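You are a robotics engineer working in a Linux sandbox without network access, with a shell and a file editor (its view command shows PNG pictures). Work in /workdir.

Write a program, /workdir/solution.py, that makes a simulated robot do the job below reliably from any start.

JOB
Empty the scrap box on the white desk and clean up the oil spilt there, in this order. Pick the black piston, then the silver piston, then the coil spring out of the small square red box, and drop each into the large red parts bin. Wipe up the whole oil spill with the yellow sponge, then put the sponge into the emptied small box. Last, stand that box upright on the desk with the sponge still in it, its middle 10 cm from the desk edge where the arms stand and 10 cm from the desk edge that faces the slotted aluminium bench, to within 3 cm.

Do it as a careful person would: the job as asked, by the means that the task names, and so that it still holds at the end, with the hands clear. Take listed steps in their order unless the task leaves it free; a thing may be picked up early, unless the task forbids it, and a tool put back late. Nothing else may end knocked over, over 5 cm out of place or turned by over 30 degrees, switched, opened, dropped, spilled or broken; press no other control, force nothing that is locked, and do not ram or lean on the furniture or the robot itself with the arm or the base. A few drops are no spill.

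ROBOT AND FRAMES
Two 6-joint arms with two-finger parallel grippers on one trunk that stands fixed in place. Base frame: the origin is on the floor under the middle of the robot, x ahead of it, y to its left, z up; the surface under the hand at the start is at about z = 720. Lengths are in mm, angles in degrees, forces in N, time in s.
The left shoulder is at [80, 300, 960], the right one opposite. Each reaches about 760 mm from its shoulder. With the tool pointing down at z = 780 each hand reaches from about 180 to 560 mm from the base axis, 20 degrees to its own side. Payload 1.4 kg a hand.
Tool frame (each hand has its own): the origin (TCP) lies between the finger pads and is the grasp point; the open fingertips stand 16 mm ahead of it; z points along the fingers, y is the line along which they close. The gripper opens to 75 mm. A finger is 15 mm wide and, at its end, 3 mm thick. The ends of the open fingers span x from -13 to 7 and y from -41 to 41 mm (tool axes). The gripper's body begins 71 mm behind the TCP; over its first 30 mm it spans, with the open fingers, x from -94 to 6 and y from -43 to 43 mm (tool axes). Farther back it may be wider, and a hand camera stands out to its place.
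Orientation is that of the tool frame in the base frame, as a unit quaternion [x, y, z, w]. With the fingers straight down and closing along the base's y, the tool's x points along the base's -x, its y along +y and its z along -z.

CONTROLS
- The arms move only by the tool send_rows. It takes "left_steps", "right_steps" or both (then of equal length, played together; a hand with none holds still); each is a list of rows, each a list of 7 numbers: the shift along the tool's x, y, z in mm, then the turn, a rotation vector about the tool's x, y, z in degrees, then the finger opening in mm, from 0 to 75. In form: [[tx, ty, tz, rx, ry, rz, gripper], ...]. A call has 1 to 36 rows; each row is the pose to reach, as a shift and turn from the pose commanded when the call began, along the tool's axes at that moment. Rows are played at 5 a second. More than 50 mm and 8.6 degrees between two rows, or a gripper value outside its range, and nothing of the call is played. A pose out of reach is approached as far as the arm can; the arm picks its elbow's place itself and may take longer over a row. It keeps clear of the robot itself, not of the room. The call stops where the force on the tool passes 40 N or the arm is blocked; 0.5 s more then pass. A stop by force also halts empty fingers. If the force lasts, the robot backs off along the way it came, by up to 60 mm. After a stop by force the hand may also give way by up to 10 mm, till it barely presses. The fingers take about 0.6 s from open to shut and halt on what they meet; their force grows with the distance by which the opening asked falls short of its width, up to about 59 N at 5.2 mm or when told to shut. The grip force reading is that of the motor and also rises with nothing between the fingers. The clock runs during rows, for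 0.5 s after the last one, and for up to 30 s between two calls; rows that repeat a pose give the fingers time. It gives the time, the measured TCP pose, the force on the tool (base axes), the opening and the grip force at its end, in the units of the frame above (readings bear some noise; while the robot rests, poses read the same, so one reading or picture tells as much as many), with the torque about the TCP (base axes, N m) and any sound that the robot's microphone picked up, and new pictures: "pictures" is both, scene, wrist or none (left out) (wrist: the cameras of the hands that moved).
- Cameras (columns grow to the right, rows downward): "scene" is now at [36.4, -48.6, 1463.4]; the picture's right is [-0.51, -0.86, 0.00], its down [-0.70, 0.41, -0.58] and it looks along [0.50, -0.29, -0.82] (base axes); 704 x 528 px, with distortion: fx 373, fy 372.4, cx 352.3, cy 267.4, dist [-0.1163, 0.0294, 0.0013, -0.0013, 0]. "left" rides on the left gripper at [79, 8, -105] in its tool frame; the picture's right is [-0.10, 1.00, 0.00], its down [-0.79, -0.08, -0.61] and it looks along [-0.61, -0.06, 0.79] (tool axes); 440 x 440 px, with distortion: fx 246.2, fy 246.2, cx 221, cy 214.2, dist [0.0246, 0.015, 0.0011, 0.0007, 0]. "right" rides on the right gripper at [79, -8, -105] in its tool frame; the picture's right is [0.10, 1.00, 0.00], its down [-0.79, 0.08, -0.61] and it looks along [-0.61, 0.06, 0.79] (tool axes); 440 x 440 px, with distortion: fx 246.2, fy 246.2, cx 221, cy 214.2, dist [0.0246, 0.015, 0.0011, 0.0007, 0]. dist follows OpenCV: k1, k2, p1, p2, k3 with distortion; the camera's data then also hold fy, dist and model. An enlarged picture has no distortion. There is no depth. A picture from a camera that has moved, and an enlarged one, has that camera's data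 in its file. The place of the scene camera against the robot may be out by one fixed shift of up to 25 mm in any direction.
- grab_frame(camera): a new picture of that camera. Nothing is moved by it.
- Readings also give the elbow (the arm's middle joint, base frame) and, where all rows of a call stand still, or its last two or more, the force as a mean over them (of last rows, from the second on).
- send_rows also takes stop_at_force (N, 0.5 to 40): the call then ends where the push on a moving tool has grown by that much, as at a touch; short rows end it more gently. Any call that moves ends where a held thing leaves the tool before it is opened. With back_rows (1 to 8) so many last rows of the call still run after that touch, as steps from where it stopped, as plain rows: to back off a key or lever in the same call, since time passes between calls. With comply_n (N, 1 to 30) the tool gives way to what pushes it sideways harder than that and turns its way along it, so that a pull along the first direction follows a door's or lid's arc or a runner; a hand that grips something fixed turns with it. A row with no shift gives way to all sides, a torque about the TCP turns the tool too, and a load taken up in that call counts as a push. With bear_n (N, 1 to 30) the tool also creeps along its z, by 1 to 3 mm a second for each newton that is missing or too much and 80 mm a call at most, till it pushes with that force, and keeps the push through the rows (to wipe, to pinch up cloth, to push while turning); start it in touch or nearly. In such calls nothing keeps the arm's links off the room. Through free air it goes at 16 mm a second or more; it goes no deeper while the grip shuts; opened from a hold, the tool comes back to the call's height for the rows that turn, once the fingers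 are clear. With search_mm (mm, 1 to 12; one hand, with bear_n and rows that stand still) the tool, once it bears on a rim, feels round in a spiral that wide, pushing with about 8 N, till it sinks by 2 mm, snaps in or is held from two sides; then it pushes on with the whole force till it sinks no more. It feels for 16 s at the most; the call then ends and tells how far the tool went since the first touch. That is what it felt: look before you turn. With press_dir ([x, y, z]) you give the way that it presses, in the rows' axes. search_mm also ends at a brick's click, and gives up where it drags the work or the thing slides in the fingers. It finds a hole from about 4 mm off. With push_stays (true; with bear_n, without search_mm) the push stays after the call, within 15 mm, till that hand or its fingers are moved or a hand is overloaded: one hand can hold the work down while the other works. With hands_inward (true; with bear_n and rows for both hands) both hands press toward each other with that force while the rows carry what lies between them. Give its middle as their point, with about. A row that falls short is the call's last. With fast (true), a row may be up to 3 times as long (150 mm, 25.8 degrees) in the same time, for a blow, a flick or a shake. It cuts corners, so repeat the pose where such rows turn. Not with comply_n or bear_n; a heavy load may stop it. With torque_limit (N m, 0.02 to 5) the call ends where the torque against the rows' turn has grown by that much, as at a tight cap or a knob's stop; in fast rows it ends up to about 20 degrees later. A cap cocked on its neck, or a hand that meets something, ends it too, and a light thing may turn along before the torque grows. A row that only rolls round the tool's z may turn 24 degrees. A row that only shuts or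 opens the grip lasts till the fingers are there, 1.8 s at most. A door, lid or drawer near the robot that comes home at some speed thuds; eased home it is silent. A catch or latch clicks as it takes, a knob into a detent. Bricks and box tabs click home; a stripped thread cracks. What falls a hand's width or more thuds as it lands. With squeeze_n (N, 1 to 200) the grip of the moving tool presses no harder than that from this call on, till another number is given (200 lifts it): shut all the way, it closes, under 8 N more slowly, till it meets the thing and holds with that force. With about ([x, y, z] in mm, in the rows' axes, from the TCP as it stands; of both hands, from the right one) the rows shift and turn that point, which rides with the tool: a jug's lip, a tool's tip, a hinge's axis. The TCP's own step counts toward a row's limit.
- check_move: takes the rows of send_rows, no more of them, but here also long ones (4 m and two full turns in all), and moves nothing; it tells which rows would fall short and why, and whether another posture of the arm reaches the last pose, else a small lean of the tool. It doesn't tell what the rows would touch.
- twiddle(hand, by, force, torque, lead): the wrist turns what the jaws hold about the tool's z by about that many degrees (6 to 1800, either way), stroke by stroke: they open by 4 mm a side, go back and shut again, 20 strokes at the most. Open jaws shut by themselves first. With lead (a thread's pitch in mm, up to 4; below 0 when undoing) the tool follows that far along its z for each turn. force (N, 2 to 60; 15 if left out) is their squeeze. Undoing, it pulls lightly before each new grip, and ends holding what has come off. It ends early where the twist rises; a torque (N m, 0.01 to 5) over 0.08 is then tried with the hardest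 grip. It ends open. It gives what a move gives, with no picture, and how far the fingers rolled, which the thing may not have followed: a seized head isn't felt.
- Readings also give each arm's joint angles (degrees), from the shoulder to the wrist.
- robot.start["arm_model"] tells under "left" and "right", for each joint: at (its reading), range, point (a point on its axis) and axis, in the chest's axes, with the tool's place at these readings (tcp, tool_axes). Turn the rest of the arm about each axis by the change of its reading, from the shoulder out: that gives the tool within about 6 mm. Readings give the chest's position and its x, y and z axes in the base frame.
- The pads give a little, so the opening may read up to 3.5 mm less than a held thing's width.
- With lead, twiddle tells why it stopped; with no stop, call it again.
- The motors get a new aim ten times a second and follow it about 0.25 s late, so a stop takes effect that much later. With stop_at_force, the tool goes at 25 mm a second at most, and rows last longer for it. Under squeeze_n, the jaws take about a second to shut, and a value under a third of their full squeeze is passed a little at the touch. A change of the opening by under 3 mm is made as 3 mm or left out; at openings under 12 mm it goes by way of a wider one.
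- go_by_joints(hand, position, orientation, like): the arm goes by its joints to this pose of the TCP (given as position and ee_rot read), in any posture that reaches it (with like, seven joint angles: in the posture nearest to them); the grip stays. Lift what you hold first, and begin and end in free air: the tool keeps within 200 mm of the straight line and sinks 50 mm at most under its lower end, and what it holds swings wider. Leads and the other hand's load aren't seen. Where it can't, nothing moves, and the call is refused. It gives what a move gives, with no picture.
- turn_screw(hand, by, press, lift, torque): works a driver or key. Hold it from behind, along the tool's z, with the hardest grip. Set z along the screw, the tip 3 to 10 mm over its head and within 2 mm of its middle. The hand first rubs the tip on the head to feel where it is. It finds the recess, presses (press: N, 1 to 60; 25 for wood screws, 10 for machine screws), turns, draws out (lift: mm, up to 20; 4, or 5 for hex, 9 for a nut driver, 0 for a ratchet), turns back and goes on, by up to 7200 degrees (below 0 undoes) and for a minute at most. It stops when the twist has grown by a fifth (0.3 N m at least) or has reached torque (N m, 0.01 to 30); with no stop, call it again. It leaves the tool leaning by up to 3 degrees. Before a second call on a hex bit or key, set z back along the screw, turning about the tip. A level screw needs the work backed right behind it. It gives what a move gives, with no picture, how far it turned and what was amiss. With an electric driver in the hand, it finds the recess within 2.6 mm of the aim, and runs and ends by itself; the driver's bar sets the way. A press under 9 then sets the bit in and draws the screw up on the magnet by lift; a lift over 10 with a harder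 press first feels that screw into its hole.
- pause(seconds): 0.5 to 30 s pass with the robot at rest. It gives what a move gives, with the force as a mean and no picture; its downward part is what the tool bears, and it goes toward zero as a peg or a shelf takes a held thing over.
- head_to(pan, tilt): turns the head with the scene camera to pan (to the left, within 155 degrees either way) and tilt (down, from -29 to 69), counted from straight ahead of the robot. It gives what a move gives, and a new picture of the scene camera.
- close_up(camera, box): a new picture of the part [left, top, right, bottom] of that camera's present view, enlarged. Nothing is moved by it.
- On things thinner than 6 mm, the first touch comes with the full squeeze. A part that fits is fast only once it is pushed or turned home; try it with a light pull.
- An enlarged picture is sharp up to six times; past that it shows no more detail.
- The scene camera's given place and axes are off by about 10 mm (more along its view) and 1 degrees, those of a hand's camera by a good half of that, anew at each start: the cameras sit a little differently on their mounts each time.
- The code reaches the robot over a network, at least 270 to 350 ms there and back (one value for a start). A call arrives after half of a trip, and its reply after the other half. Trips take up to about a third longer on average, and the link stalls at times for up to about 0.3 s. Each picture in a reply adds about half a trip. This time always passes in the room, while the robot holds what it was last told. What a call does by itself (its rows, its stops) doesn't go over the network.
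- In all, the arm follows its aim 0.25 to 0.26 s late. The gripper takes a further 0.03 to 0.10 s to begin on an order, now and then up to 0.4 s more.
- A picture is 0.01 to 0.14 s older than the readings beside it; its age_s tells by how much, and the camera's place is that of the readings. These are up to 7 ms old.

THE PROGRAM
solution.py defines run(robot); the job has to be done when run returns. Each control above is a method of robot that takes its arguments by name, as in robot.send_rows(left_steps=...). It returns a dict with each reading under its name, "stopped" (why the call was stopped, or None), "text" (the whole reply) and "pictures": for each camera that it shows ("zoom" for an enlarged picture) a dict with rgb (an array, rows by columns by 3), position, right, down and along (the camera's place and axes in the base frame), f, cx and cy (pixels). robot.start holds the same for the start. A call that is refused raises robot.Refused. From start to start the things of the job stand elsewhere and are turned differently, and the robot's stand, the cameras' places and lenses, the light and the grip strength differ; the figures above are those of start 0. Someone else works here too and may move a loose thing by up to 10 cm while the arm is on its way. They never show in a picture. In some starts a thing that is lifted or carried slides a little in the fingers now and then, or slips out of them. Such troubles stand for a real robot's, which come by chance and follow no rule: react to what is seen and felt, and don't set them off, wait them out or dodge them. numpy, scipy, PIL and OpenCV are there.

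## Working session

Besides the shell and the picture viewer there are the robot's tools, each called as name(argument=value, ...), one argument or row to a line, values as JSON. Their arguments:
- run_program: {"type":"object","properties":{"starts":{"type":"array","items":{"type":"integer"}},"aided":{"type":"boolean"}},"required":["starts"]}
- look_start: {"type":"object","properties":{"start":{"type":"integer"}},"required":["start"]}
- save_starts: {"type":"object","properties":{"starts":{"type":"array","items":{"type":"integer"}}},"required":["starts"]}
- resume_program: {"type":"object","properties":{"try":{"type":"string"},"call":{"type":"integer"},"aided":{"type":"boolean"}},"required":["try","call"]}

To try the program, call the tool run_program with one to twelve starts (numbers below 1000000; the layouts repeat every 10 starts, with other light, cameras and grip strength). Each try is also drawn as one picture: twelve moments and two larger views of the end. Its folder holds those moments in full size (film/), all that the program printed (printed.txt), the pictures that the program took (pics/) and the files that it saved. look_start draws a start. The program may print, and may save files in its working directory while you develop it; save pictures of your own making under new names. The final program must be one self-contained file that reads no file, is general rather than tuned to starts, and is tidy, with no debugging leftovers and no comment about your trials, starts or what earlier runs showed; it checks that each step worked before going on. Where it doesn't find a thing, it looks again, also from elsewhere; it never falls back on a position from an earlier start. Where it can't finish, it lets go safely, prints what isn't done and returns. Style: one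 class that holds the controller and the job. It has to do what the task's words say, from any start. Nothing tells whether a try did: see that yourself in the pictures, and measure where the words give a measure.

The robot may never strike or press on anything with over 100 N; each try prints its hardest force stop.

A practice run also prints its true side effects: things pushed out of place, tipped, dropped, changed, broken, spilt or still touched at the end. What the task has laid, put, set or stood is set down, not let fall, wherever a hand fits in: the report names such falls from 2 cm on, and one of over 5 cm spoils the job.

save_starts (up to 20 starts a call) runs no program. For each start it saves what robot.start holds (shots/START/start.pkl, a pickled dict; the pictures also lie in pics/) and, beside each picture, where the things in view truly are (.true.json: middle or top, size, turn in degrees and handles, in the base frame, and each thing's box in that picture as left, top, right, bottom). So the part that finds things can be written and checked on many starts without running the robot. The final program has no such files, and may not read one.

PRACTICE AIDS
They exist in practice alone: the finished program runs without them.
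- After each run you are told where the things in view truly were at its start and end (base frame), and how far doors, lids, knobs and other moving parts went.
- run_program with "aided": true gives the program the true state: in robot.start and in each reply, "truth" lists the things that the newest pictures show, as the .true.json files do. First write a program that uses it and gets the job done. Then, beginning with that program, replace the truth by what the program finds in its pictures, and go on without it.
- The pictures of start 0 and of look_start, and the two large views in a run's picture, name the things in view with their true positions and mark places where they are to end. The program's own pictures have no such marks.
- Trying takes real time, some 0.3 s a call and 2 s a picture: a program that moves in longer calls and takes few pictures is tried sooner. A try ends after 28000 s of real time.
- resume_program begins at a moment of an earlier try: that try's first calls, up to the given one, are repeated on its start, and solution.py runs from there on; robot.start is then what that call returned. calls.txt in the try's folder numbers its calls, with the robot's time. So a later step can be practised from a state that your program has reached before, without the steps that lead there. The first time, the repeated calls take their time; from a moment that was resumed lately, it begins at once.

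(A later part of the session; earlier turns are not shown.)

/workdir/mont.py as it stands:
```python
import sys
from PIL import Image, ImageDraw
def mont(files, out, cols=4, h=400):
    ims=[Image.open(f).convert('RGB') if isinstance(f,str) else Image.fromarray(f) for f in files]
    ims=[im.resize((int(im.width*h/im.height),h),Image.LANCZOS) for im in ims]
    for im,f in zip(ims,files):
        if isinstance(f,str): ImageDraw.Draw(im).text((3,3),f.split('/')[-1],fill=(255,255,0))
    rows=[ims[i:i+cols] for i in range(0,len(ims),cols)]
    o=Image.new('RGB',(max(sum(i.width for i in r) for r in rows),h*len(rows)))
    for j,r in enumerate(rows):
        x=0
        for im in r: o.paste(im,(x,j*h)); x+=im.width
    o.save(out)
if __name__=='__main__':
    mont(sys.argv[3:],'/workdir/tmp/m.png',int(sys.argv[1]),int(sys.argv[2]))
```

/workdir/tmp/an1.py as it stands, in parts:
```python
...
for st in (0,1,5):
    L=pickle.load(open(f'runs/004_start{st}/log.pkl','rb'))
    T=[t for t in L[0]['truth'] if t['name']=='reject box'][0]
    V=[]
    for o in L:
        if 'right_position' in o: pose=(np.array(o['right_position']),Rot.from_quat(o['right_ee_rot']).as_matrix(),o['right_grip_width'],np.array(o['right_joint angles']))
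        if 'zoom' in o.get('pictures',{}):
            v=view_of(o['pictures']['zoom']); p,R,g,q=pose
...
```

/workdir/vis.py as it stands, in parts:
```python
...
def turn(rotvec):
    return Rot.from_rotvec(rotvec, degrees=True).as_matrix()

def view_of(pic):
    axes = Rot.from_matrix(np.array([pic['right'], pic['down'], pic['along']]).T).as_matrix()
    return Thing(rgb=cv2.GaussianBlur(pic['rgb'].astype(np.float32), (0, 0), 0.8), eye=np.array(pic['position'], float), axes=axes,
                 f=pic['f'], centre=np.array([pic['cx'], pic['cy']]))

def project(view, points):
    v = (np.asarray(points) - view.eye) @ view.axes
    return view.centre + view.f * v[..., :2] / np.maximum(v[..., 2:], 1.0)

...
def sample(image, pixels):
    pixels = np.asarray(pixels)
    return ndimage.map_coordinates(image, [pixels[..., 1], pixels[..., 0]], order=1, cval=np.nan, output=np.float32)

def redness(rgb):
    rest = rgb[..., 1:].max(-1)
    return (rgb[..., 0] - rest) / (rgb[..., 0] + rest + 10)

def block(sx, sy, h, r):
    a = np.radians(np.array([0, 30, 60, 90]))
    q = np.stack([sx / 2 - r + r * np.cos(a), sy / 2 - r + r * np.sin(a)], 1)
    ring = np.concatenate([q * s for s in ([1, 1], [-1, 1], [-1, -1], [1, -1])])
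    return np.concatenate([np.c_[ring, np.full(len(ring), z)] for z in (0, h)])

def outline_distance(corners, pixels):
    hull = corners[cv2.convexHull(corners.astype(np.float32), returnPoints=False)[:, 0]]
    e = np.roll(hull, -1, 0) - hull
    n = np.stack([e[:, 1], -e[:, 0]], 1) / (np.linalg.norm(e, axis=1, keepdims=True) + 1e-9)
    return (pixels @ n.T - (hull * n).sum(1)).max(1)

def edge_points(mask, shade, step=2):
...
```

View /workdir/tmp/m.png

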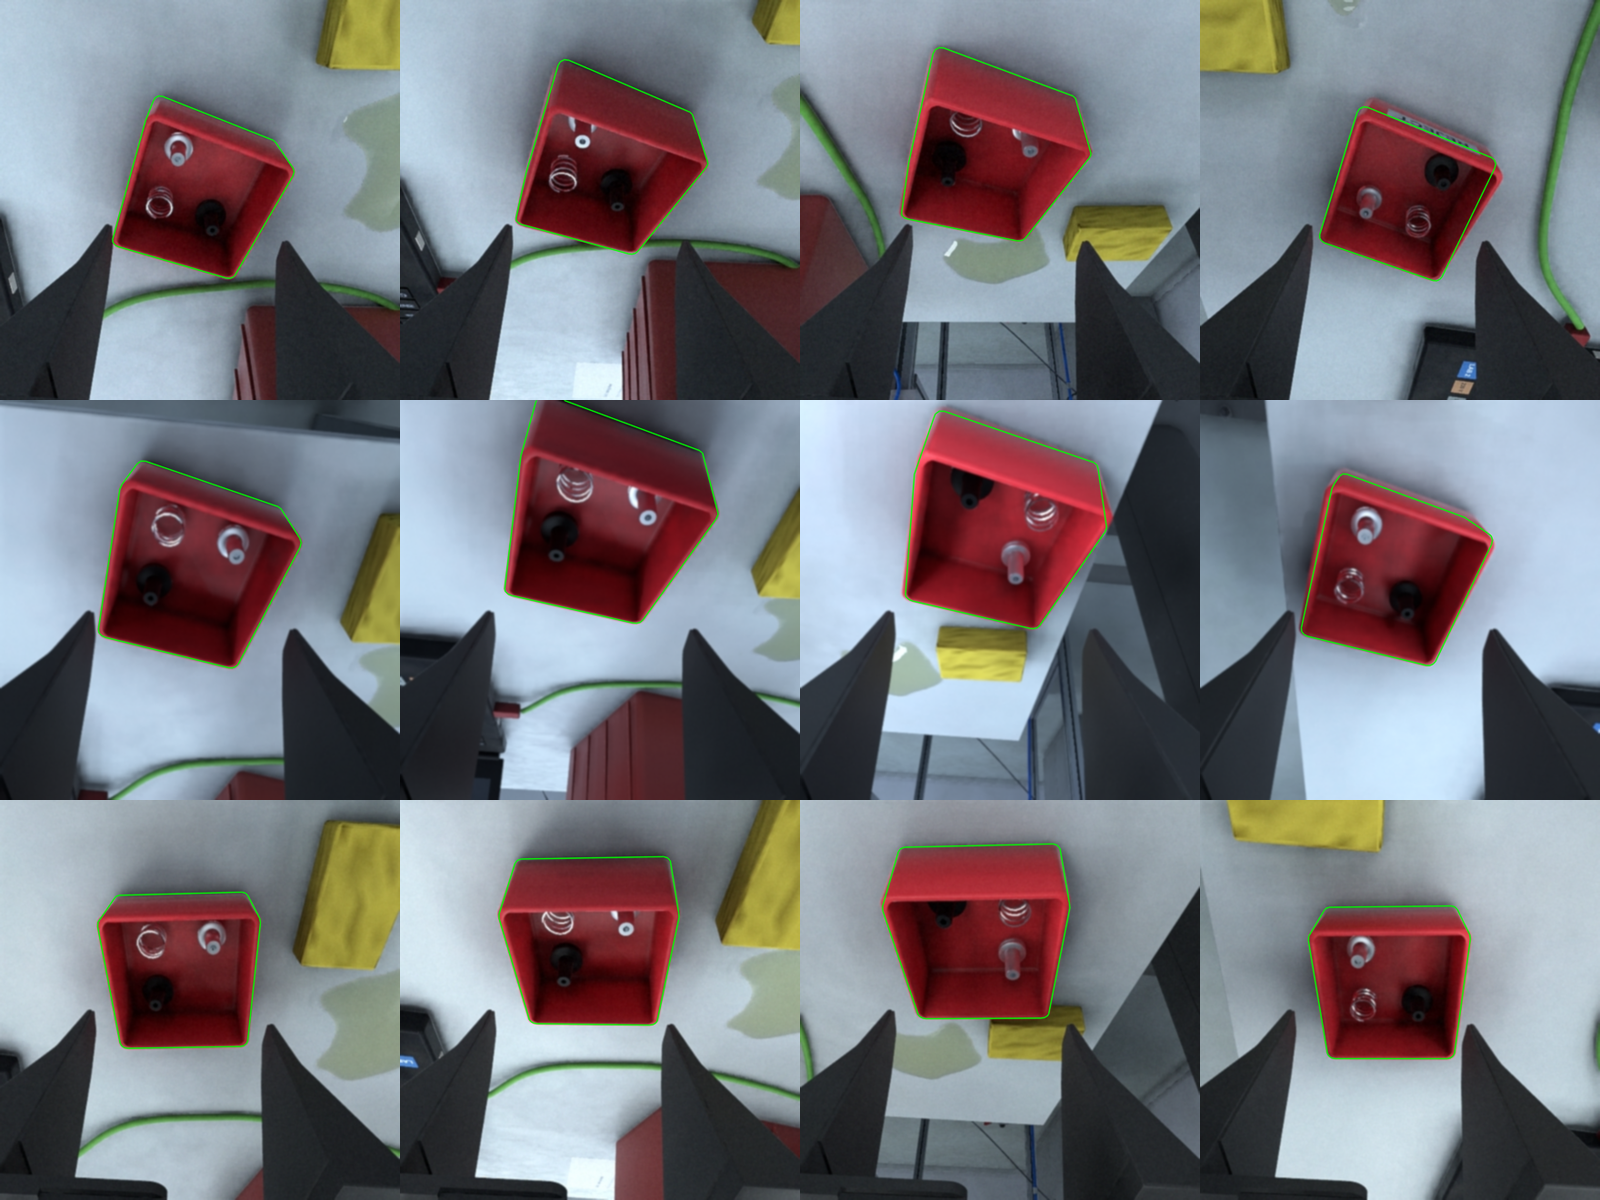

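```bash
cd /workdir; cat >> vis.py <<'EOF'

def box_edges(eye):
    """Points on the box's well-seen edges, with the edge's direction and the side on which the red fades."""
    rows = []
    for n in np.array([[1., 0, 0], [0, 1, 0], [-1, 0, 0], [0, -1, 0]]):
        t = np.cross([0, 0, 1], n)
        facing = (eye @ n - 37.5) / np.linalg.norm(eye)
        lines = [(INNER, ZR, -1), (37.5, 0.3, 1) if facing > 0.15 else (OUTER, ZR, 1)]
        rows += [(n * r + t * s + [0, 0, z], t, n * way) for r, z, way in lines for s in np.linspace(-30, 30, 16)]
    return np.array(rows).transpose(1, 0, 2)
INNER,OUTER,ZR=34.8,37.4,39.5

def snap_box(view, at, R, lean=3.0, rise=10.):
    chroma = view.rgb[..., 0] - view.rgb[..., 1]
    x = np.zeros(6)
    place = lambda x, P: P @ (turn(x[3:]) @ R).T + at + x[:3]
    for reach in (3.0, 2.0, 1.2, 1.2):
        P, T, N = box_edges((view.eye - at - x[:3]) @ turn(x[3:]) @ R)
        u = project(view, place(x, P))
        t = project(view, place(x, P + T)) - u
        n = np.c_[-t[:, 1], t[:, 0]] / np.linalg.norm(t, axis=1, keepdims=True)
        n *= np.sign(((project(view, place(x, P + N)) - u) * n).sum(1, keepdims=True))
        scale = view.f / ((at - view.eye) @ view.axes[:, 2])
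        s = np.arange(-reach * scale - 2, reach * scale + 2, 0.25)
        fall = np.nan_to_num(sample(chroma, u[:, None] + (s[:, None] - 1) * n[:, None]) - sample(chroma, u[:, None] + (s[:, None] + 1) * n[:, None]))
        k = fall.argmax(1)
        w = (fall.max(1) / (0.4 * np.percentile(fall.max(1), 85) + 1e-6)).clip(0, 1) * (k > 0) * (k < len(s) - 1)
        found = u + s[k, None] * n
        miss = lambda x: ((project(view, place(x, P)) - found) * n).sum(1) / scale
        def cost(x):
            r = miss(x)
            return np.r_[w * np.sign(r) * np.sqrt(np.log1p((r / 0.4) ** 2)), x[3:5] / lean, x[2] / rise]
        x = least_squares(cost, x).x
    good = (abs(miss(x)) < 0.5) & (w > 0.3)
    return at + x[:3], turn(x[3:]) @ R, good, found, miss(x)
EOF
cat > tmp/an2.py <<'EOF'
import sys; sys.path.insert(0,'/workdir')
from vis import *
import pickle
from mont import mont
np.set_printoptions(suppress=True,precision=1,linewidth=200,formatter={'float':lambda v:'%4.1f'%v})
ims=[];out=[[] for _ in range(22)]
for st,eye in ((0,[83.7,-11.6,-102.9]),(1,[70.2,-8,-91.2]),(5,[78.1,-4.3,-105.8])):
    L=pickle.load(open(f'runs/004_start{st}/log.pkl','rb'))
    T=[t for t in L[0]['truth'] if t['name']=='reject box'][0]
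    V=[]
    for o in L:
        if 'right_position' in o: pose=(np.array(o['right_position']),Rot.from_quat(o['right_ee_rot']).as_matrix(),o['right_grip_width'],np.array(o['right_joint angles']))
        if 'zoom' in o.get('pictures',{}): V.append((view_of(o['pictures']['zoom']),pose))
    model=block(75,75,40,5);M=[]
    for k,(v,(p,R,g,q)) in enumerate(V[2:]):
        v.eye+=R@(np.array(eye)-[79.4,-7.5,-104.5])
        lab,n=ndimage.label(ndimage.binary_opening(redness(v.rgb)>0.15,iterations=1))
        c=project(v,T['centre']); cs=[(np.linalg.norm(np.array(ndimage.center_of_mass(lab==i))[::-1]-c),i) for i in range(1,n+1) if (lab==i).sum()>1000]
        pts=edge_points(lab==min(cs)[1],v.rgb[...,1]); B=np.array([*T['centre'][:2],720])
        res=lambda x: np.r_[outline_distance(project(v,model@turn([0,0,x[3]]).T+x[:3]),pts),(x[2]-720)/10]
        r=least_squares(res,[*B,T['yaw']],loss='soft_l1',f_scale=2)
        at,Rb,good,found,ms=snap_box(v,r.x[:3],turn([0,0,r.x[3]]))
        dR=turn([0,0,T['yaw']])@Rb.T; dp=B-dR@(at-p)-p
        out[k].append('%s %s %.2f'%(dp,Rot.from_matrix(dR).as_rotvec(degrees=True),good.mean()))
        M.append(np.nanmean(np.where(good,ms,np.nan).reshape(4,2,16),axis=(0,2)))
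        if k in(1,9,12,16) and st!=5:
            im=v.rgb.astype('u1').copy()
            for f,g_ in zip(found,good): cv2.circle(im,tuple(np.round(f).astype(int)),1,(0,255,0) if g_ else (0,0,255),-1)
            ims.append(im)
    print(np.mean(M,0)*10)
for k,o in enumerate(out): print('%2d'%k,' | '.join(o))
mont(ims,'tmp/m.png',4,400)
EOF
python3 tmp/an2.py
cat > tmp/an3.py <<'EOF'
import sys,re; sys.path.insert(0,'/workdir')
from vis import *
import pickle
np.set_printoptions(suppress=True,precision=2,linewidth=200,formatter={'float':lambda v:'%5.2f'%v})
for st in (0,1,5):
    L=pickle.load(open(f'runs/004_start{st}/log.pkl','rb')); m=L[0]['arm_model']['right']
    idx=[0,1,3,4,5,6]
    def fk(q):
        R=np.eye(3);t=np.zeros(3);A=[];P=[]
        for i in idx:
            a=R@m['axis'][i]; p=R@m['point'][i]+t; A.append(a);P.append(p)
            S=turn(a*(q[i]-m['at'][i])); R=S@R; t=S@(t-p)+p
        tcp=R@m['tcp']+t
        return tcp,np.r_[np.radians(np.cross(A,tcp-np.array(P))).T,np.array(A).T]
    q0=np.array(m['at']);D=[]
    for l in open(f'runs/004_start{st}/printed.txt'):
        b=[np.array(x.replace(',',' ').split(),float) for x in re.findall(r'\[([^\]]*)\]',l)]
        q=b[4]; tcp,J=fk(q); lag=-np.linalg.solve(J,np.r_[b[1],b[2]]); D.append(np.r_[(q-q0)[idx],lag]); q0=q
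    D=np.array(D); print(st,'fk err',tcp+[0,0,960]-b[0]-b[1])
    for j in range(6): print('  j',j,'+',np.percentile(D[D[:,j]>.25,6+j],[10,50,90]),'-',np.percentile(D[D[:,j]<-.25,6+j],[10,50,90]))
EOF
python3 tmp/an3.py
```

```text
[-0.7 -0.2]
[-0.7 -0.1]
[-0.3  0.1]
 0 [-1.8 -1.4  4.5] [ 0.6  2.6 -2.0] 0.84 | [-1.0  0.6  3.1] [-0.6 -1.2 -0.4] 0.80 | [-1.8  0.4  4.6] [-0.3  0.2  1.0] 0.80
 1 [-2.4 -1.5  4.6] [ 0.2  2.8 -2.1] 0.88 | [-0.9  0.4  3.2] [-0.7 -1.0 -0.4] 0.86 | [-1.9  0.6  4.8] [-0.2  0.4  1.0] 0.80
 2 [-2.5 -1.7  4.5] [-0.0  3.1 -2.2] 0.83 | [-0.6  0.0  2.9] [-0.6 -1.0 -0.5] 0.84 | [-1.8  0.7  4.3] [-0.1  0.5  1.1] 0.77
 3 [-2.1 -1.5  4.7] [ 0.1  2.8 -2.1] 0.85 | [-0.9  0.6  3.4] [-0.7 -1.0 -0.3] 0.85 | [-1.4  0.9  4.7] [-0.3  0.4  0.9] 0.85
 4 [-1.8 -3.1  5.0] [ 0.2  2.8 -2.4] 0.83 | [-0.6 -0.7  3.3] [-0.7 -1.0 -0.6] 0.86 | [-1.6 -1.7  4.6] [-0.0  0.4  0.7] 0.84
 5 [-2.4 -0.7  4.5] [ 0.2  2.8 -2.0] 0.83 | [-0.9  0.7  3.3] [-0.7 -1.1 -0.4] 0.82 | [-1.4  0.3  4.4] [ 0.1  0.4  1.0] 0.86
 6 [-2.2 -0.6  4.5] [ 0.3  2.8 -2.0] 0.81 | [-0.6  0.6  3.3] [-0.7 -1.0 -0.4] 0.85 | [-1.6  1.0  4.4] [-0.1  0.3  0.9] 0.77
 7 [-1.8 -2.8  4.6] [ 0.2  2.8 -2.3] 0.84 | [-0.2 -0.9  3.5] [-0.8 -1.0 -0.7] 0.86 | [-1.6 -1.1  4.5] [-0.4  0.4  0.7] 0.78
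 8 [-2.1 -2.5  4.5] [ 0.1  2.8 -2.3] 0.84 | [-0.4 -0.7  2.8] [-0.7 -1.0 -0.6] 0.86 | [-1.6 -1.1  4.0] [-0.4  0.3  0.7] 0.78
 9 [-4.5 -2.5  1.1] [ 0.5  3.8 -1.8] 0.70 | [-1.8  0.1  4.8] [-0.4 -0.6 -0.8] 0.64 | [-3.9 -1.5  2.9] [-0.2  0.7  0.7] 0.62
10 [-2.4 -5.2  4.5] [ 0.0  3.0 -2.1] 0.75 | [-0.3 -2.0  3.8] [-0.6 -1.2 -0.5] 0.75 | [-0.6 -2.7  4.8] [-0.1  0.2  0.7] 0.73
11 [-3.1 -7.2  2.7] [-0.4  1.8 -2.3] 0.70 | [ 0.1 -2.5  4.1] [-0.8 -1.8 -0.5] 0.72 | [ 1.0 -2.6  4.3] [-0.7  0.3  0.7] 0.80
12 [-3.3 -5.9  3.3] [-0.5  2.3 -2.0] 0.62 | [-1.1 -3.1  4.3] [-2.0 -1.6 -0.3] 0.75 | [ 1.6 -2.0  3.2] [-1.3  0.6  0.9] 0.68
13 [-1.7 -7.8  3.0] [-0.1  1.3 -2.2] 0.62 | [ 0.1 -0.6  4.0] [-0.5 -2.7 -0.4] 0.62 | [ 1.8 -1.6  5.2] [-0.2  0.3  0.8] 0.62
14 [-2.2 -0.5  4.5] [-0.1  3.0 -2.0] 0.84 | [-0.7  0.6  3.0] [-0.6 -1.1 -0.2] 0.80 | [-2.0  1.1  4.4] [-0.3  0.3  1.1] 0.84
15 [-0.7  0.3  4.2] [ 1.3  2.8 -1.8] 0.88 | [ 0.2  1.1  3.4] [-0.1 -1.1 -0.1] 0.88 | [-1.7  3.2  4.0] [-0.3  0.6  1.1] 0.76
16 [ 0.8  0.1  3.7] [ 1.7  2.9 -1.9] 0.73 | [ 2.8  0.8  4.0] [ 0.2 -0.5 -0.4] 0.74 | [ 0.0  4.6  3.5] [-0.7  1.1  0.9] 0.63
17 [ 1.4 -2.0  2.6] [ 2.1  2.7 -2.4] 0.83 | [ 3.3  1.7  3.9] [ 0.7 -1.8 -0.5] 0.62 | [-0.3  3.7  3.0] [ 0.0  0.7  0.7] 0.62
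18 [-2.2 -0.6  4.6] [ 0.0  2.7 -2.0] 0.71 | [-0.9 -0.7  3.7] [-0.6 -1.1 -0.6] 0.68 | [-1.8 -1.5  5.3] [-0.2  0.5  0.7] 0.75
19 [-1.5 -3.3  4.7] [ 0.0  2.7 -2.1] 0.67 | [-1.9 -0.3  4.0] [ 0.0 -1.2 -0.3] 0.77 | [-2.3 -1.1  6.3] [-0.1  0.4  1.0] 0.70
20 [-1.6  0.1  6.0] [ 0.7  3.4 -2.1] 0.76 | [ 0.1 -1.1  4.8] [-0.7 -0.3 -0.3] 0.74 | [-1.4  0.5  5.4] [-0.5  0.5  0.8] 0.63
21 [-2.6 -1.7  5.5] [ 0.3  2.9 -2.0] 0.62 | [-1.4 -1.0  3.9] [-0.3 -1.1 -0.5] 0.66 | [-2.4 -2.7  5.6] [ 0.3  0.5  0.8] 0.52
0 fk err [-0.07 -0.18  0.03]
  j 0 + [ 0.00  0.10  0.21] - [-0.24 -0.16  0.00]
  j 1 + [-0.10  0.48  0.66] - [-0.83 -0.75 -0.41]
  j 2 + [-0.04  0.31  0.52] - [-0.72 -0.32 -0.02]
  j 3 + [ 0.10  0.16  0.49] - [-0.51 -0.30  0.02]
  j 4 + [-0.25  0.09  0.32] - [-0.33 -0.14  0.32]
  j 5 + [ 0.19  0.27  0.42] - [-0.48 -0.31 -0.20]
1 fk err [-0.06 -0.46 -0.30]
  j 0 + [-0.07  0.09  0.24] - [-0.37 -0.21  0.00]
  j 1 + [-0.04  0.56  0.83] - [-0.69 -0.47 -0.23]
  j 2 + [-0.15  0.17  0.45] - [-0.95 -0.40 -0.04]
  j 3 + [ 0.02  0.26  0.49] - [-0.44 -0.11 -0.01]
  j 4 + [-0.38  0.13  0.30] - [-0.42 -0.22  0.05]
  j 5 + [ 0.05  0.28  0.48] - [-0.67 -0.38 -0.16]
5 fk err [ 0.16 -0.37  0.27]
  j 0 + [-0.17  0.13  0.27] - [-0.30 -0.16 -0.10]
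  j 1 + [ 0.08  0.72  0.82] - [-1.13 -0.70 -0.52]
  j 2 + [-0.31  0.38  0.94] - [-0.58 -0.15  0.19]
  j 3 + [-0.26  0.18  0.38] - [-0.76 -0.50  0.03]
  j 4 + [ 0.18  0.24  0.38] - [-0.45 -0.31  0.09]
  j 5 + [-0.15  0.29  0.38] - [-0.48 -0.30 -0.21]
```

View /workdir/tmp/m.png

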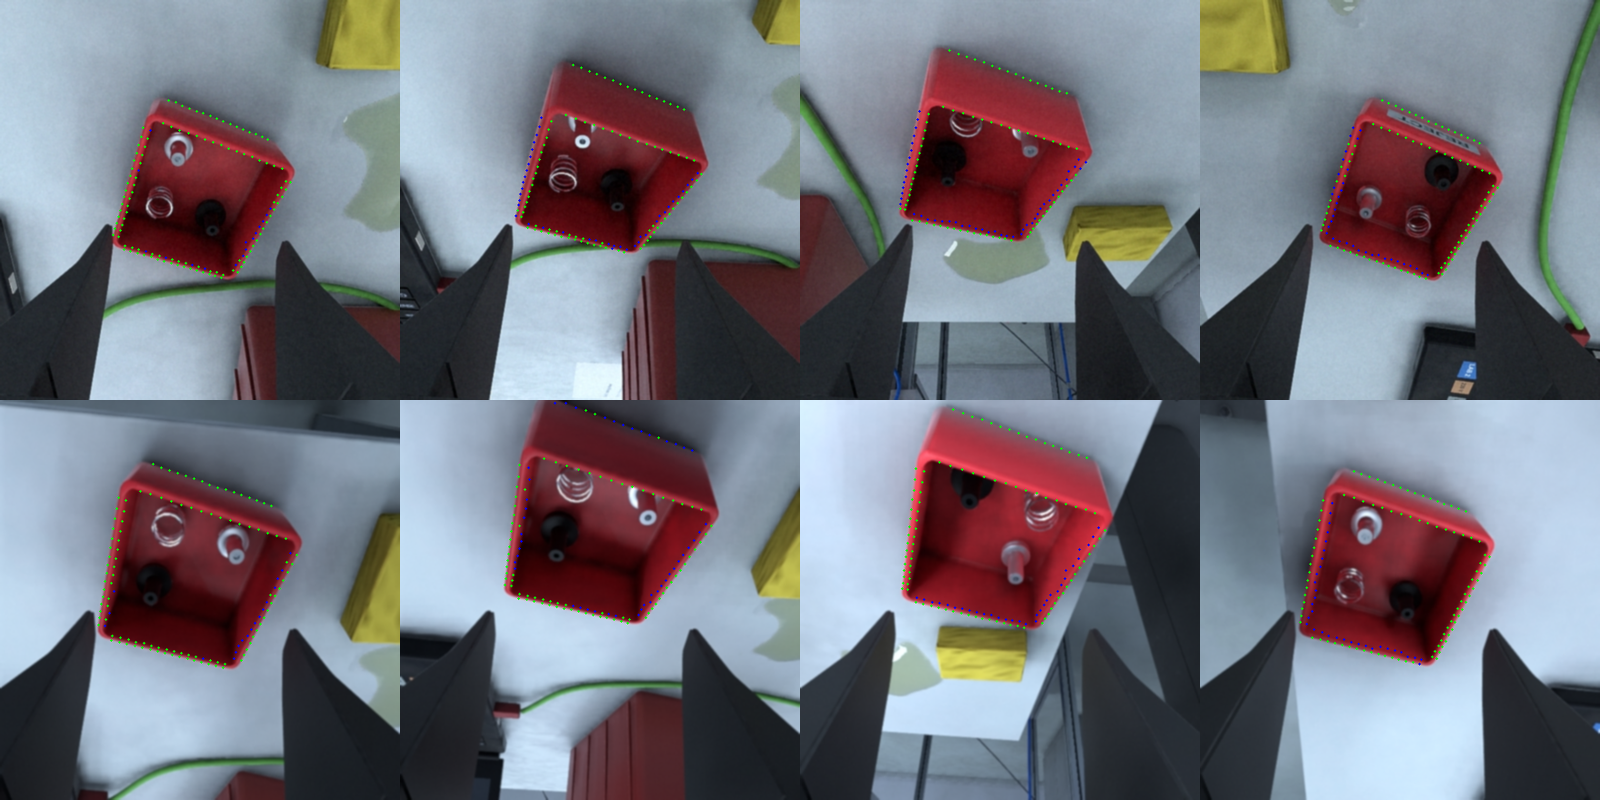

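```bash
cd /workdir; cat > p1.py <<'EOF'
"""Empty the scrap box into the parts bin, wipe up the oil, pack the sponge into the box and stand it at the desk's corner.

The right arm does the work. The head camera tells where things are on the desk; the hand camera, calibrated on the
fingertips, guides the last centimetres. A hand pose is [x, y, z, yaw, pitch, lean] (all angles 0: fingers down,
closing along y); a thing's place is [x, y, z of its foot, yaw]. Lengths are in mm, angles in degrees.
"""
from itertools import product
from types import SimpleNamespace

import cv2
import numpy as np
from scipy import ndimage
from scipy.optimize import least_squares
from scipy.spatial.transform import Rotation

DESK = 720.0
BOX, BIN, SPONGE = (75, 75, 40), (150, 235, 125), (65, 42, 22)
BOX_FLOOR, BOX_WALL = 4.0, 2.8
# The parts as cylinders along their axis: (from, to, radius).
PARTS = {"black piston": ((0, 5, 10), (5, 22, 4)), "silver piston": ((0, 5, 8), (5, 22, 4)), "coil spring": ((0, 16, 7.5),)}
WORK_AREA = ((180, 980), (-560, 170))                       # the right arm's side of the room, in x and y
HEAD = dict(pan=-20, tilt=57)
PARK = np.array([300, -420, 960, -25, 15, 0.0])             # out of the head camera's way
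TIP = np.array([6.0, 1.15, 15.5])                           # the corner of a shut finger that the hand camera sees
PAD = np.array([-1.5, 0, 11.0])                             # where the fingers pinch a small thing
JOINT_LAG = np.array([0.16, 0.55, 0.32, 0.25, 0.22, 0.3])   # friction: how far each joint trails its command
UP = np.array([0, 0, 1.0, 0, 0, 0])


# ---------------------------------------------------------------- geometry

def turn(rotvec):
    return Rotation.from_rotvec(rotvec, degrees=True).as_matrix()


def rotvec_of(matrix):
    return Rotation.from_matrix(matrix).as_rotvec(degrees=True)


def wrap(angle, period=360):
    return (angle + period / 2) % period - period / 2


def length(v):
    return np.linalg.norm(v, axis=-1)


def unit(v):
    return v / (length(v)[..., None] + 1e-9)


def axes_of(pose):
    angles = np.stack([pose[..., 3], pose[..., 5], 180 - pose[..., 4]], -1)
    return Rotation.from_euler("ZXY", angles, degrees=True).as_matrix()


def pose_of(position, axes):
    yaw, lean, nod = Rotation.from_matrix(axes).as_euler("ZXY", degrees=True)
    return np.r_[position, yaw, wrap(180 - nod), lean]


def poses_at(points, angles, in_tool):
    """The hand poses with these angles that bring a point of the tool to the given points."""
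    poses = np.c_[np.zeros((len(angles), 3)), angles]
    poses[:, :3] = points - (axes_of(poses) @ np.asarray(in_tool, float)[..., None])[..., 0]
    return poses


def placed(points, place):
    return np.asarray(points) @ turn([0, 0, place[3]]).T + place[:3]


def local(points, place):
    return (np.asarray(points) - place[:3]) @ turn([0, 0, place[3]])


def corners(size, grow=0.0, radius=4.0):
    """Corner points of an upright block with rounded edges."""
    a = np.radians([0, 45, 90])
    quarter = np.array(size[:2]) / 2 + grow - radius + radius * np.c_[np.cos(a), np.sin(a)]
    return np.array([[x * i, y * j, z] for (x, y), i, j, z in product(quarter, (1, -1), (1, -1), (0, size[2]))])


def walls(size, step, heights, inset=0.0):
    """Points on the four walls of an upright block."""
    a, b = np.array(size[:2]) / 2 - inset
    ring = [(x, s * b) for x in np.linspace(-a, a, int(2 * a / step) + 2) for s in (1, -1)]
    ring += [(s * a, y) for y in np.linspace(-b, b, int(2 * b / step) + 2) for s in (1, -1)]
    return np.array([(x, y, z) for x, y in ring for z in heights])


def part_rings(name, lying, count=2):
    """For each cylinder of a part, rings of points along it. A lying part points along x."""
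    cylinders = PARTS[name]
    a = np.radians(np.arange(0, 360, 20))
    rings = np.array([[np.c_[r * np.cos(a), r * np.sin(a), np.full(len(a), z)] for z in np.linspace(z0, z1, count)]
                      for z0, z1, r in cylinders])
    if lying:
        (_, _, thick), (z0, z1, thin) = cylinders[0], cylinders[-1]
        rings = (rings - [0, 0, z1 / 2]) @ turn([0, 90 + np.degrees(np.arctan2(thick - thin, z1 - z0)), 0]).T
        rings[..., 2] -= rings[..., 2].min()
    return rings


def finger_back(h):
    """The tool x of a finger's slanted edge, h behind its tip."""
    return np.interp(h, [0, 30, 40, 50, 57], [-4, -38, -52, -78, -98])


def finger_thickness(h):
    return np.interp(h, [0, 23, 62], [2.3, 7.5, 29])


def in_tool_axes(points, poses):
    return (points - poses[:, None, :3]) @ axes_of(poses)


def finger_gap(points, poses, opening):
    """For each pose, how far the fingers stay from the points."""
    x, y, z = np.moveaxis(in_tool_axes(points, poses), -1, 0)
    h, out = 16 - z, abs(y) - np.reshape(opening, (-1, 1)) / 2
    slant = np.maximum((finger_back(h) - x) * 0.6, -98 - x)
    return np.max([x - 6.5, slant, -out, (out - finger_thickness(h)) * 0.95, -h, h - 87], 0).min(1)


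def body_gap(points, poses, load=None):
    """For each pose, how far the gripper's body, wrist, camera and load stay from the points and the desk."""
    blocks = [((-98, -45, -101), (7, 45, -71)), ((-85, -40, -260), (-5, 40, -101)),
              ((-10, -18, -135), (70, 2, -105)), ((62, -30, -145), (112, 14, -92))]
    ends = np.array([c for low, high in blocks for c in product(*zip(low, high))])
    gaps = [(axes_of(poses)[:, 2] @ ends.T).min(1) + poses[:, 2] - DESK]
    seen = in_tool_axes(points, poses)
    for low, high in blocks + ([] if load is None else [load]):
        gaps.append(np.maximum(low - seen, seen - high).max(-1).min(1))
    return np.min(gaps, 0)


# ---------------------------------------------------------------- pictures

def view_of(picture):
    axes = Rotation.from_matrix(np.array([picture[k] for k in ("right", "down", "along")]).T).as_matrix()
    return SimpleNamespace(rgb=cv2.GaussianBlur(picture["rgb"].astype(np.float32), (0, 0), 0.8), axes=axes, f=picture["f"],
                           eye=np.array(picture["position"], float), centre=np.array([picture["cx"], picture["cy"]]))


def project(view, points):
    seen = (np.asarray(points) - view.eye) @ view.axes
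    return view.centre + view.f * seen[..., :2] / np.maximum(seen[..., 2:], 10.0)


def rays(view, pixels):
    xy = (np.asarray(pixels, float) - view.centre) / view.f
    return np.concatenate([xy, np.ones_like(xy[..., :1])], -1) @ view.axes.T


def on_plane(view, pixels, z):
    way = rays(view, pixels)
    return view.eye + way * (z - view.eye[2]) / np.minimum(way[..., 2:], -1e-3)


def ground(view, z):
    """Where each pixel's ray meets the level z."""
    return on_plane(view, np.moveaxis(np.indices(view.rgb.shape[:2])[::-1], 0, -1), z)


def pixels_per_mm(view, point):
    return view.f / max((point[:3] - view.eye) @ view.axes[:, 2], 50.0)


def sample(image, pixels):
    """The picture's values at a grid of pixels; NaN outside it."""
    pixels = np.clip(pixels, -9, 9999).astype(np.float32)
    return cv2.remap(image.astype(np.float32), pixels, None, cv2.INTER_LINEAR, borderValue=(np.nan,) * 3)


def level_grid(middle, half, step):
    """A level square of points; x grows with the row, y with the column."""
    ticks = np.arange(-round(half / step), round(half / step) + 1) * step
    return np.stack(np.meshgrid(ticks, ticks, [0.0], indexing="ij"), -1)[:, :, 0] + middle[:3]


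def silhouette(view, points):
    mask = np.zeros(view.rgb.shape[:2], np.uint8)
    cv2.fillConvexPoly(mask, cv2.convexHull(project(view, points).round().astype(np.int32)), 1)
    return mask > 0


def white_balance(rgb):
    """The gains that make the bright, plain surfaces of a picture grey."""
    light = rgb.min(-1)
    low, high = np.percentile(light, [70, 90])
    grey = rgb[(light >= low) & (light <= high)].mean(0)
    return grey.mean() / grey


def redness(rgb):
    rest = rgb[..., 1:].max(-1)
    return (rgb[..., 0] - rest) / (rgb[..., 0] + rest + 10)


def yellowness(rgb):
    both = rgb[..., :2].min(-1)
    return (both - rgb[..., 2]) / (both + rgb[..., 2] + 10)


def is_red(rgb):
    return ndimage.binary_opening(redness(rgb) > 0.17)


def is_yellow(rgb):
    return ndimage.binary_opening((yellowness(rgb) > 0.3) & (rgb[..., 0] > 0.85 * rgb[..., 1]), iterations=2)


def largest(mask):
    labels, count = ndimage.label(mask)
    return labels == 1 + np.argmax(np.bincount(labels.ravel())[1:]) if count else mask


def outline_points(mask, shade):
    """Sub-pixel points of a mask's outline, where it borders on the bright desk."""
    points, light = [np.zeros((0, 2))], np.percentile(shade, 80)
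    steps = np.arange(-4, 4.1, 0.5)
    for contour in cv2.findContours(mask.astype(np.uint8), cv2.RETR_EXTERNAL, cv2.CHAIN_APPROX_NONE)[0]:
        if len(contour) < 40:
            continue
        line = ndimage.gaussian_filter1d(contour[:, 0].astype(float), 2, axis=0, mode="wrap")
        out = unit(np.roll(line, -3, 0) - np.roll(line, 3, 0))[::2, ::-1] * [-1, 1]
        across = sample(shade, line[::2, None] + steps[:, None] * out[:, None])
        inner, outer = across[:, :3].mean(1), across[:, -3:].mean(1)
        clear = np.isfinite(across).all(1) & (outer > inner + 10) & (outer > 0.45 * light)
        inside = ((outer[clear, None] - across[clear]) / (outer - inner)[clear, None]).clip(0, 1)
        points.append(line[::2][clear] + out[clear] * (inside.sum(1) * 0.5 - 4.25)[:, None])
    return np.concatenate(points)


def outside_by(shape, pixels):
    """How far each pixel lies outside the convex hull of the shape's pixels."""
    hull = shape[cv2.convexHull(shape.astype(np.float32), returnPoints=False)[:, 0]]
    out = unit(np.roll(hull, -1, 0) - hull)[:, ::-1] * [1, -1]
    return (pixels @ out.T - (hull * out).sum(1)).max(1)


def fit_block(view, mask, size, guess=None, rise=2.0):
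    """The place of a block on the desk whose outline fits the mask, or None. rise: how unsure the desk's height is."""
    edge = outline_points(mask, view.rgb[..., 2])
    if len(edge) < 25:
        return None
    shape = corners(size)
    middle = on_plane(view, np.argwhere(mask).mean(0)[::-1], DESK + size[2] / 2)
    slack = max(pixels_per_mm(view, middle) * size[0] / 100, 0.8)
    starts = [[*middle[:2], DESK, yaw] for yaw in range(0, 90 if size[0] == size[1] else 180, 30)]

    def misfit(place):
        return np.r_[outside_by(project(view, placed(shape, place)), edge) / slack, np.full(25, (place[2] - DESK) / rise / 5)]

    fits = [least_squares(misfit, start, loss="soft_l1", max_nfev=25).x for start in starts]
    fits += [] if guess is None else [guess]
    best = min((least_squares(misfit, fit, loss="cauchy", max_nfev=25) for fit in fits), key=lambda fit: fit.cost)
    filled = mask[silhouette(view, placed(shape, best.x))]
    if (abs(best.fun[:len(edge)]) < 2.5).mean() < 0.45 or filled.sum() < 0.25 * filled.size + 1:
        return None
    return best.x


def box_edges(eye):
    """Points on the small box's clearly seen edges, each with the edge's way and the way in which the red fades."""
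    rows, bead = [], BOX_WALL / 2
    for out in np.array([[1.0, 0, 0], [0, 1, 0], [-1, 0, 0], [0, -1, 0]]):
        along = np.cross([0, 0, 1], out)
        rim = out * (BOX[0] / 2 - bead) + [0, 0, BOX[2] - bead]
        side = unit(np.cross(along, eye - rim))
        wall_seen = eye @ out - BOX[0] / 2 > 0.15 * length(eye)
        lines = [(rim - bead * side, -out), (out * BOX[0] / 2 + [0, 0, 0.3] if wall_seen else rim + bead * side, out)]
        rows += [(point + s * along, along, fade) for point, fade in lines for s in np.linspace(-30, 30, 16)]
    return np.array(rows).transpose(1, 0, 2)


def refine_box(view, place):
    """Snap the box's edges to the picture: its foot's middle, its axes, and the share of the edges that was found."""
    red = view.rgb[..., 0] - view.rgb[..., 1]
    scale, upright = pixels_per_mm(view, place), turn([0, 0, place[3]])
    fit = np.r_[place[:3], 0, 0, 0]

    def pixels(points, fit):
        return project(view, points @ (turn(fit[3:]) @ upright).T + fit[:3])

    def miss(fit):
        return ((pixels(points, fit) - found) * normal).sum(1) / scale

    def cost(fit):
        off = miss(fit)
        return np.r_[weight * np.sign(off) * np.sqrt(np.log1p((off / 0.4) ** 2)), fit[3:5] / 1.5, (fit[2] - DESK) / 10]

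    for reach in (3.0, 2.0, 1.2, 1.2):
        points, along, fade = box_edges((view.eye - fit[:3]) @ turn(fit[3:]) @ upright)
        at = pixels(points, fit)
        normal = unit(pixels(points + along, fit) - at)[:, ::-1] * [1, -1]
        normal *= np.sign(((pixels(points + fade, fit) - at) * normal).sum(1))[:, None]
        steps = np.arange(-reach * scale - 2, reach * scale + 2, 0.25)
        line = at[:, None] + steps[:, None] * normal[:, None]
        fall = np.nan_to_num(sample(red, line - normal[:, None]) - sample(red, line + normal[:, None]))
        peak, height = fall.argmax(1), fall.max(1)
        weight = (height / (0.4 * np.percentile(height, 85) + 1)).clip(0, 1) * (peak > 0) * (peak < len(steps) - 1)
        found = at + steps[peak, None] * normal
        fit = least_squares(cost, fit).x
    return fit[:3], turn(fit[3:]) @ upright, ((abs(miss(fit)) < 0.6) & (weight > 0.3)).mean()


def find_desk_edge(view, inside, heading):
    """The first long, straight step down in brightness from a point on the desk: (outward normal, offset) or None."""
    shade = np.log(view.rgb.mean(-1) + 5)
    out, along, angles = np.arange(0, 600.0), np.arange(-90, 90.0, 3), heading + np.arange(-15, 15.1, 0.5)
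    steps = []
    for angle in angles:
        grid = placed(np.stack(np.meshgrid(out, along, [0.0], indexing="ij"), -1)[:, :, 0], [*inside[:2], DESK, angle])
        strip = sample(shade, project(view, grid))
        steps.append(np.percentile(np.nan_to_num(strip[:-4] - strip[4:]), 35, axis=1))
    steps = np.array(steps)
    strong = np.flatnonzero(steps.max(0) > 0.04)
    if not len(strong):
        return None
    near = steps[:, strong[0]:strong[0] + 12]
    i, j = np.unravel_index(near.argmax(), near.shape)
    normal = turn([0, 0, angles[i]])[:2, 0]
    return normal, normal @ inside[:2] + out[strong[0] + j] + 2


def part_template(view, name, lying, place, half, step):
    """How a part looks from the camera, drawn on the level on which it stands."""
    side = 2 * round(half / step) + 1
    canvas = np.zeros((side, side), np.float32)

    def drawn(points):
        flat = on_plane(view, project(view, placed(points.reshape(-1, 3), place)), place[2]) - place[:3]
        return ((flat[:, 1::-1] / step + side // 2) * 16).round().astype(np.int32)

    if name == "coil spring":
        for i, ring in enumerate(part_rings(name, lying, 5)[0] * 0.95):
            cv2.polylines(canvas, [drawn(ring)], True, 1.0 if lying or i == 4 else 0.4, 2, shift=4)
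    else:
        mirrors = name == "silver piston" and not lying     # its upright sides take the colour of the ground
        for rings in part_rings(name, lying):
            cv2.fillConvexPoly(canvas, cv2.convexHull(drawn(rings)), 0.35 if mirrors else 1.0, shift=4)
            cv2.fillConvexPoly(canvas, cv2.convexHull(drawn(rings[-1])), 1.0, shift=4)
    return cv2.GaussianBlur(canvas, (0, 0), 0.5 / step)


def match_part(view, name, stands_out, visible, middle, reach):
    """The part's best match within reach of the middle, in a picture of what stands out from the ground."""
    step, half = 0.5, 36
    grid = level_grid(middle, reach + half, step)
    at = project(view, grid)
    seen = (sample(visible, at) > 0.99).astype(np.float32)
    image = cv2.GaussianBlur(np.nan_to_num(sample(stands_out, at)), (0, 0), 0.8) * seen
    margin = round(half / step)
    grid = grid[margin:-margin, margin:-margin]

    def match(lying, place):
        template = part_template(view, name, lying, place, half, step)
        window = ndimage.binary_fill_holes(ndimage.binary_dilation(template > 0.1, iterations=6)).astype(np.float32)
        both, own, power = (cv2.matchTemplate(a, b, cv2.TM_CCORR)
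                            for a, b in ((image, template), (seen, template ** 2), (image ** 2, window)))
        whole = (template ** 2).sum()
        score = both / np.sqrt(np.maximum(own, 0.6 * whole) * (power + 0.01 * whole))
        i, j = np.unravel_index(score.argmax(), score.shape)
        return SimpleNamespace(name=name, lying=lying, place=np.r_[grid[i, j], place[3]], score=score[i, j])

    upright = match(False, match(False, np.r_[middle[:3], 0]).place)
    yaws = range(0, 180 if name == "coil spring" else 360, 20)
    lying = max((match(True, np.r_[middle[:3], yaw]) for yaw in yaws), key=lambda part: part.score)
    lying = max((match(True, lying.place + [0, 0, 0, d]) for d in (-10, -5, 0, 5, 10)), key=lambda part: part.score)
    return lying if lying.score > upright.score + 0.02 else upright
EOF
cat > tmp/an4.py <<'EOF'
import sys; sys.path.insert(0,'/workdir')
from p1 import *
import pickle,time
from mont import mont
np.set_printoptions(suppress=True,precision=1,linewidth=200,formatter={'float':lambda v:'%4.1f'%v})
ims=[]
def feats(view,visible,scale):
    k=np.ones((int(26*scale)|1,)*2,np.uint8)
    red=np.where(visible,view.rgb[...,0],0).astype('f4'); green=np.where(visible,view.rgb[...,1],255).astype('f4')
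    dark=((1-red/(cv2.morphologyEx(red,cv2.MORPH_CLOSE,k)+1)-0.25)/0.35).clip(0,1)
    pale=((green-cv2.morphologyEx(green,cv2.MORPH_OPEN,k))/np.percentile(red[visible],75)*1.6-0.15).clip(0,1)
    return dark*visible,pale*visible
for st,eye in ((0,[83.7,-11.6,-102.9]),(1,[70.2,-8,-91.2]),(5,[78.1,-4.3,-105.8])):
    L=pickle.load(open(f'runs/004_start{st}/log.pkl','rb'))
    T=[t for t in L[0]['truth'] if t['name']=='reject box'][0]; B=np.array([*T['centre'][:2],720,T['yaw']])
    gain=white_balance(view_of(L[0]['pictures']['right']).rgb); V=[]
    for o in L:
        if 'right_position' in o: pose=(np.array(o['right_position']),Rotation.from_quat(o['right_ee_rot']).as_matrix())
        if 'zoom' in o.get('pictures',{}): V.append((view_of(o['pictures']['zoom']),pose))
    for k,(v,(p,R)) in enumerate(V[2:]):
        if k not in (0,1,9,11,12,16,18,21): continue
        t0=time.time()
        v.eye+=R@(np.array(eye)-[79.4,-7.5,-104.5]); v.rgb*=gain
        pl=fit_block(v,is_red(v.rgb)&(length(ground(v,740)[...,:2]-B[:2])<80),BOX,rise=8)
        at,Rb,good=refine_box(v,pl)
        dR=turn([0,0,T['yaw']])@Rb.T; dp=B[:3]-dR@(at-p)-p
        v.eye=B[:3]+dR@(v.eye-at); v.axes=dR@v.axes
        vis=silhouette(v,placed(corners((68,68,0))+[0,0,39],B)); dark,pale=feats(v,vis,pixels_per_mm(v,B))
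        s=''
        for n in PARTS:
            m=match_part(v,n,dark if 'black' in n else pale,vis,B[:3]+[0,0,4],38); s+=' | %s %d %.2f'%(local(m.place[:3],B)[:2],m.lying,m.score)
        print('%2d %s %s %.2f'%(k,dp,rotvec_of(dR),good),s,'%.1fs'%(time.time()-t0))
        if k in(1,12): ims+=[v.rgb.clip(0,255).astype('u1'),(np.dstack([dark,pale,pale])*255).astype('u1')]
mont(ims,'tmp/m.png',4,330)
EOF
python3 tmp/an4.py
```

```text
 0 [ 3.0  2.3  3.9] [-4.0  1.1 178.0] 0.90  | [16.5 16.0] 0 0.91 | [-17.3 -16.8] 0 0.97 | [15.7 -17.2] 0 0.82 0.5s
 1 [-2.2  0.8  4.0] [-4.3  0.6 177.9] 0.81  | [16.5 16.0] 0 0.89 | [-17.2 -17.3] 0 0.96 | [15.7 -17.2] 0 0.84 0.6s
 9 [ 7.6  3.0  0.6] [-5.6  0.7 178.1] 0.70  | [18.2 13.9] 1 0.91 | [-16.9 -16.7] 0 0.86 | [15.2 -17.3] 0 0.84 0.5s
11 [ 9.2 -3.6  2.3] [-1.6  1.0 87.7] 0.70  | [16.2 -17.0] 0 0.94 | [-17.6 16.6] 0 0.94 | [-17.0 -16.2] 0 0.83 0.6s
12 [ 6.4 -4.2  2.8] [-1.9  1.4 87.9] 0.66  | [14.6 -17.0] 0 0.91 | [-17.6 16.6] 0 0.82 | [-17.2 -15.7] 0 0.81 0.5s
16 [ 3.9 -1.2  3.3] [-4.5  2.6 178.1] 0.77  | [15.8 16.8] 0 0.96 | [-17.3 -16.8] 0 0.91 | [15.6 -16.7] 0 0.78 0.6s
18 [21.5 -22.4  3.8] [-2.0  2.1 87.9] 0.86  | [16.0 -16.5] 0 0.90 | [-17.3 17.2] 0 0.96 | [-17.2 -15.7] 0 0.91 0.5s
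21 [68.9 -69.3  4.4] [-1.9  2.3 87.9] 0.77  | [15.9 -16.1] 0 0.94 | [-17.3 17.2] 0 0.93 | [-17.2 -15.7] 0 0.87 0.5s
 0 [-0.9 -1.9  2.6] [ 0.6 -1.2 89.6] 0.82  | [17.3 -16.3] 0 0.92 | [-16.9 16.9] 0 0.96 | [-17.1 -15.9] 0 0.87 0.5s
 1 [-3.4 -0.2  2.8] [ 0.3 -1.4 89.6] 0.73  | [17.3 -16.3] 0 0.93 | [-16.9 16.9] 0 0.96 | [-17.1 -15.9] 0 0.87 0.5s
 9 [ 1.0 -2.1  4.6] [ 0.1 -0.7 89.2] 0.75  | [15.8 -16.6] 0 0.91 | [-17.0 17.3] 0 0.90 | [-17.1 -15.9] 0 0.82 0.5s
11 [-0.2 -2.2  4.2] [-1.3 -2.1 -0.6] 0.77  | [-16.5 -16.3] 0 0.98 | [16.4 16.8] 0 0.92 | [15.6 15.6] 1 0.71 0.5s
12 [ 3.9 -2.3  3.8] [-0.1 -2.7 89.7] 0.74  | [15.8 -16.6] 0 0.96 | [-16.7 15.9] 0 0.90 | [-17.0 12.7] 1 0.67 0.5s
16 [-0.1  1.6  3.7] [ 0.4 -0.0 89.6] 0.71  | [15.7 -16.1] 0 0.90 | [-17.5 17.2] 0 0.96 | [-17.9 19.2] 0 0.77 0.6s
18 [23.1 -21.5  3.1] [ 0.6 -1.0 89.6] 0.84  | [16.8 -16.4] 0 0.93 | [-16.9 16.9] 0 0.92 | [-16.5 -18.3] 0 0.84 0.6s
21 [68.5 -70.6  3.4] [ 0.6 -1.2 89.6] 0.83  | [15.8 -16.6] 0 0.95 | [-17.0 17.3] 0 0.89 | [-17.6 -16.0] 0 0.86 0.5s
 0 [-2.0 -2.0  4.1] [-0.5 -0.1 91.0] 0.92  | [20.1 -14.9] 1 0.94 | [-17.4 16.6] 0 0.94 | [-16.9 -15.8] 0 0.89 0.5s
 1 [-3.2  0.2  4.3] [-0.6  0.1 90.9] 0.84  | [16.9 -16.5] 0 0.91 | [-17.3 17.1] 0 0.96 | [-16.9 -15.8] 0 0.88 0.6s
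 9 [ 4.8 -4.7  2.6] [-0.6  0.4 90.7] 0.62  | [17.7 -14.1] 1 0.94 | [-16.8 17.0] 0 0.81 | [-17.4 -15.7] 0 0.87 0.5s
11 [ 3.9  1.6  3.9] [-0.7 -0.2 90.7] 0.79  | [15.8 -16.9] 0 0.98 | [-16.9 16.0] 0 0.91 | [-16.9 -16.3] 0 0.79 0.6s
12 [ 4.8 -1.2  2.8] [-1.3 -0.3 91.0] 0.67  | [20.2 -18.0] 1 0.93 | [-17.0 15.5] 0 0.90 | [-14.9 12.7] 1 0.69 0.5s
16 [-3.3 -3.6  3.0] [-1.1  0.1 90.9] 0.74  | [16.3 -16.9] 0 0.90 | [-17.3 17.1] 0 0.94 | [-17.0 19.1] 0 0.78 0.6s
18 [-1.8 -1.7  4.5] [-0.1  0.4  0.7] 0.89  | [-16.4 -16.4] 0 0.93 | [17.1 17.3] 0 0.93 | [16.9 19.3] 0 0.84 0.7s
21 [72.4 -69.5  5.0] [-0.2  0.4 90.8] 0.73  | [15.9 -16.4] 0 0.96 | [-17.2 17.6] 0 0.90 | [-17.4 -15.7] 0 0.84 0.7s
```

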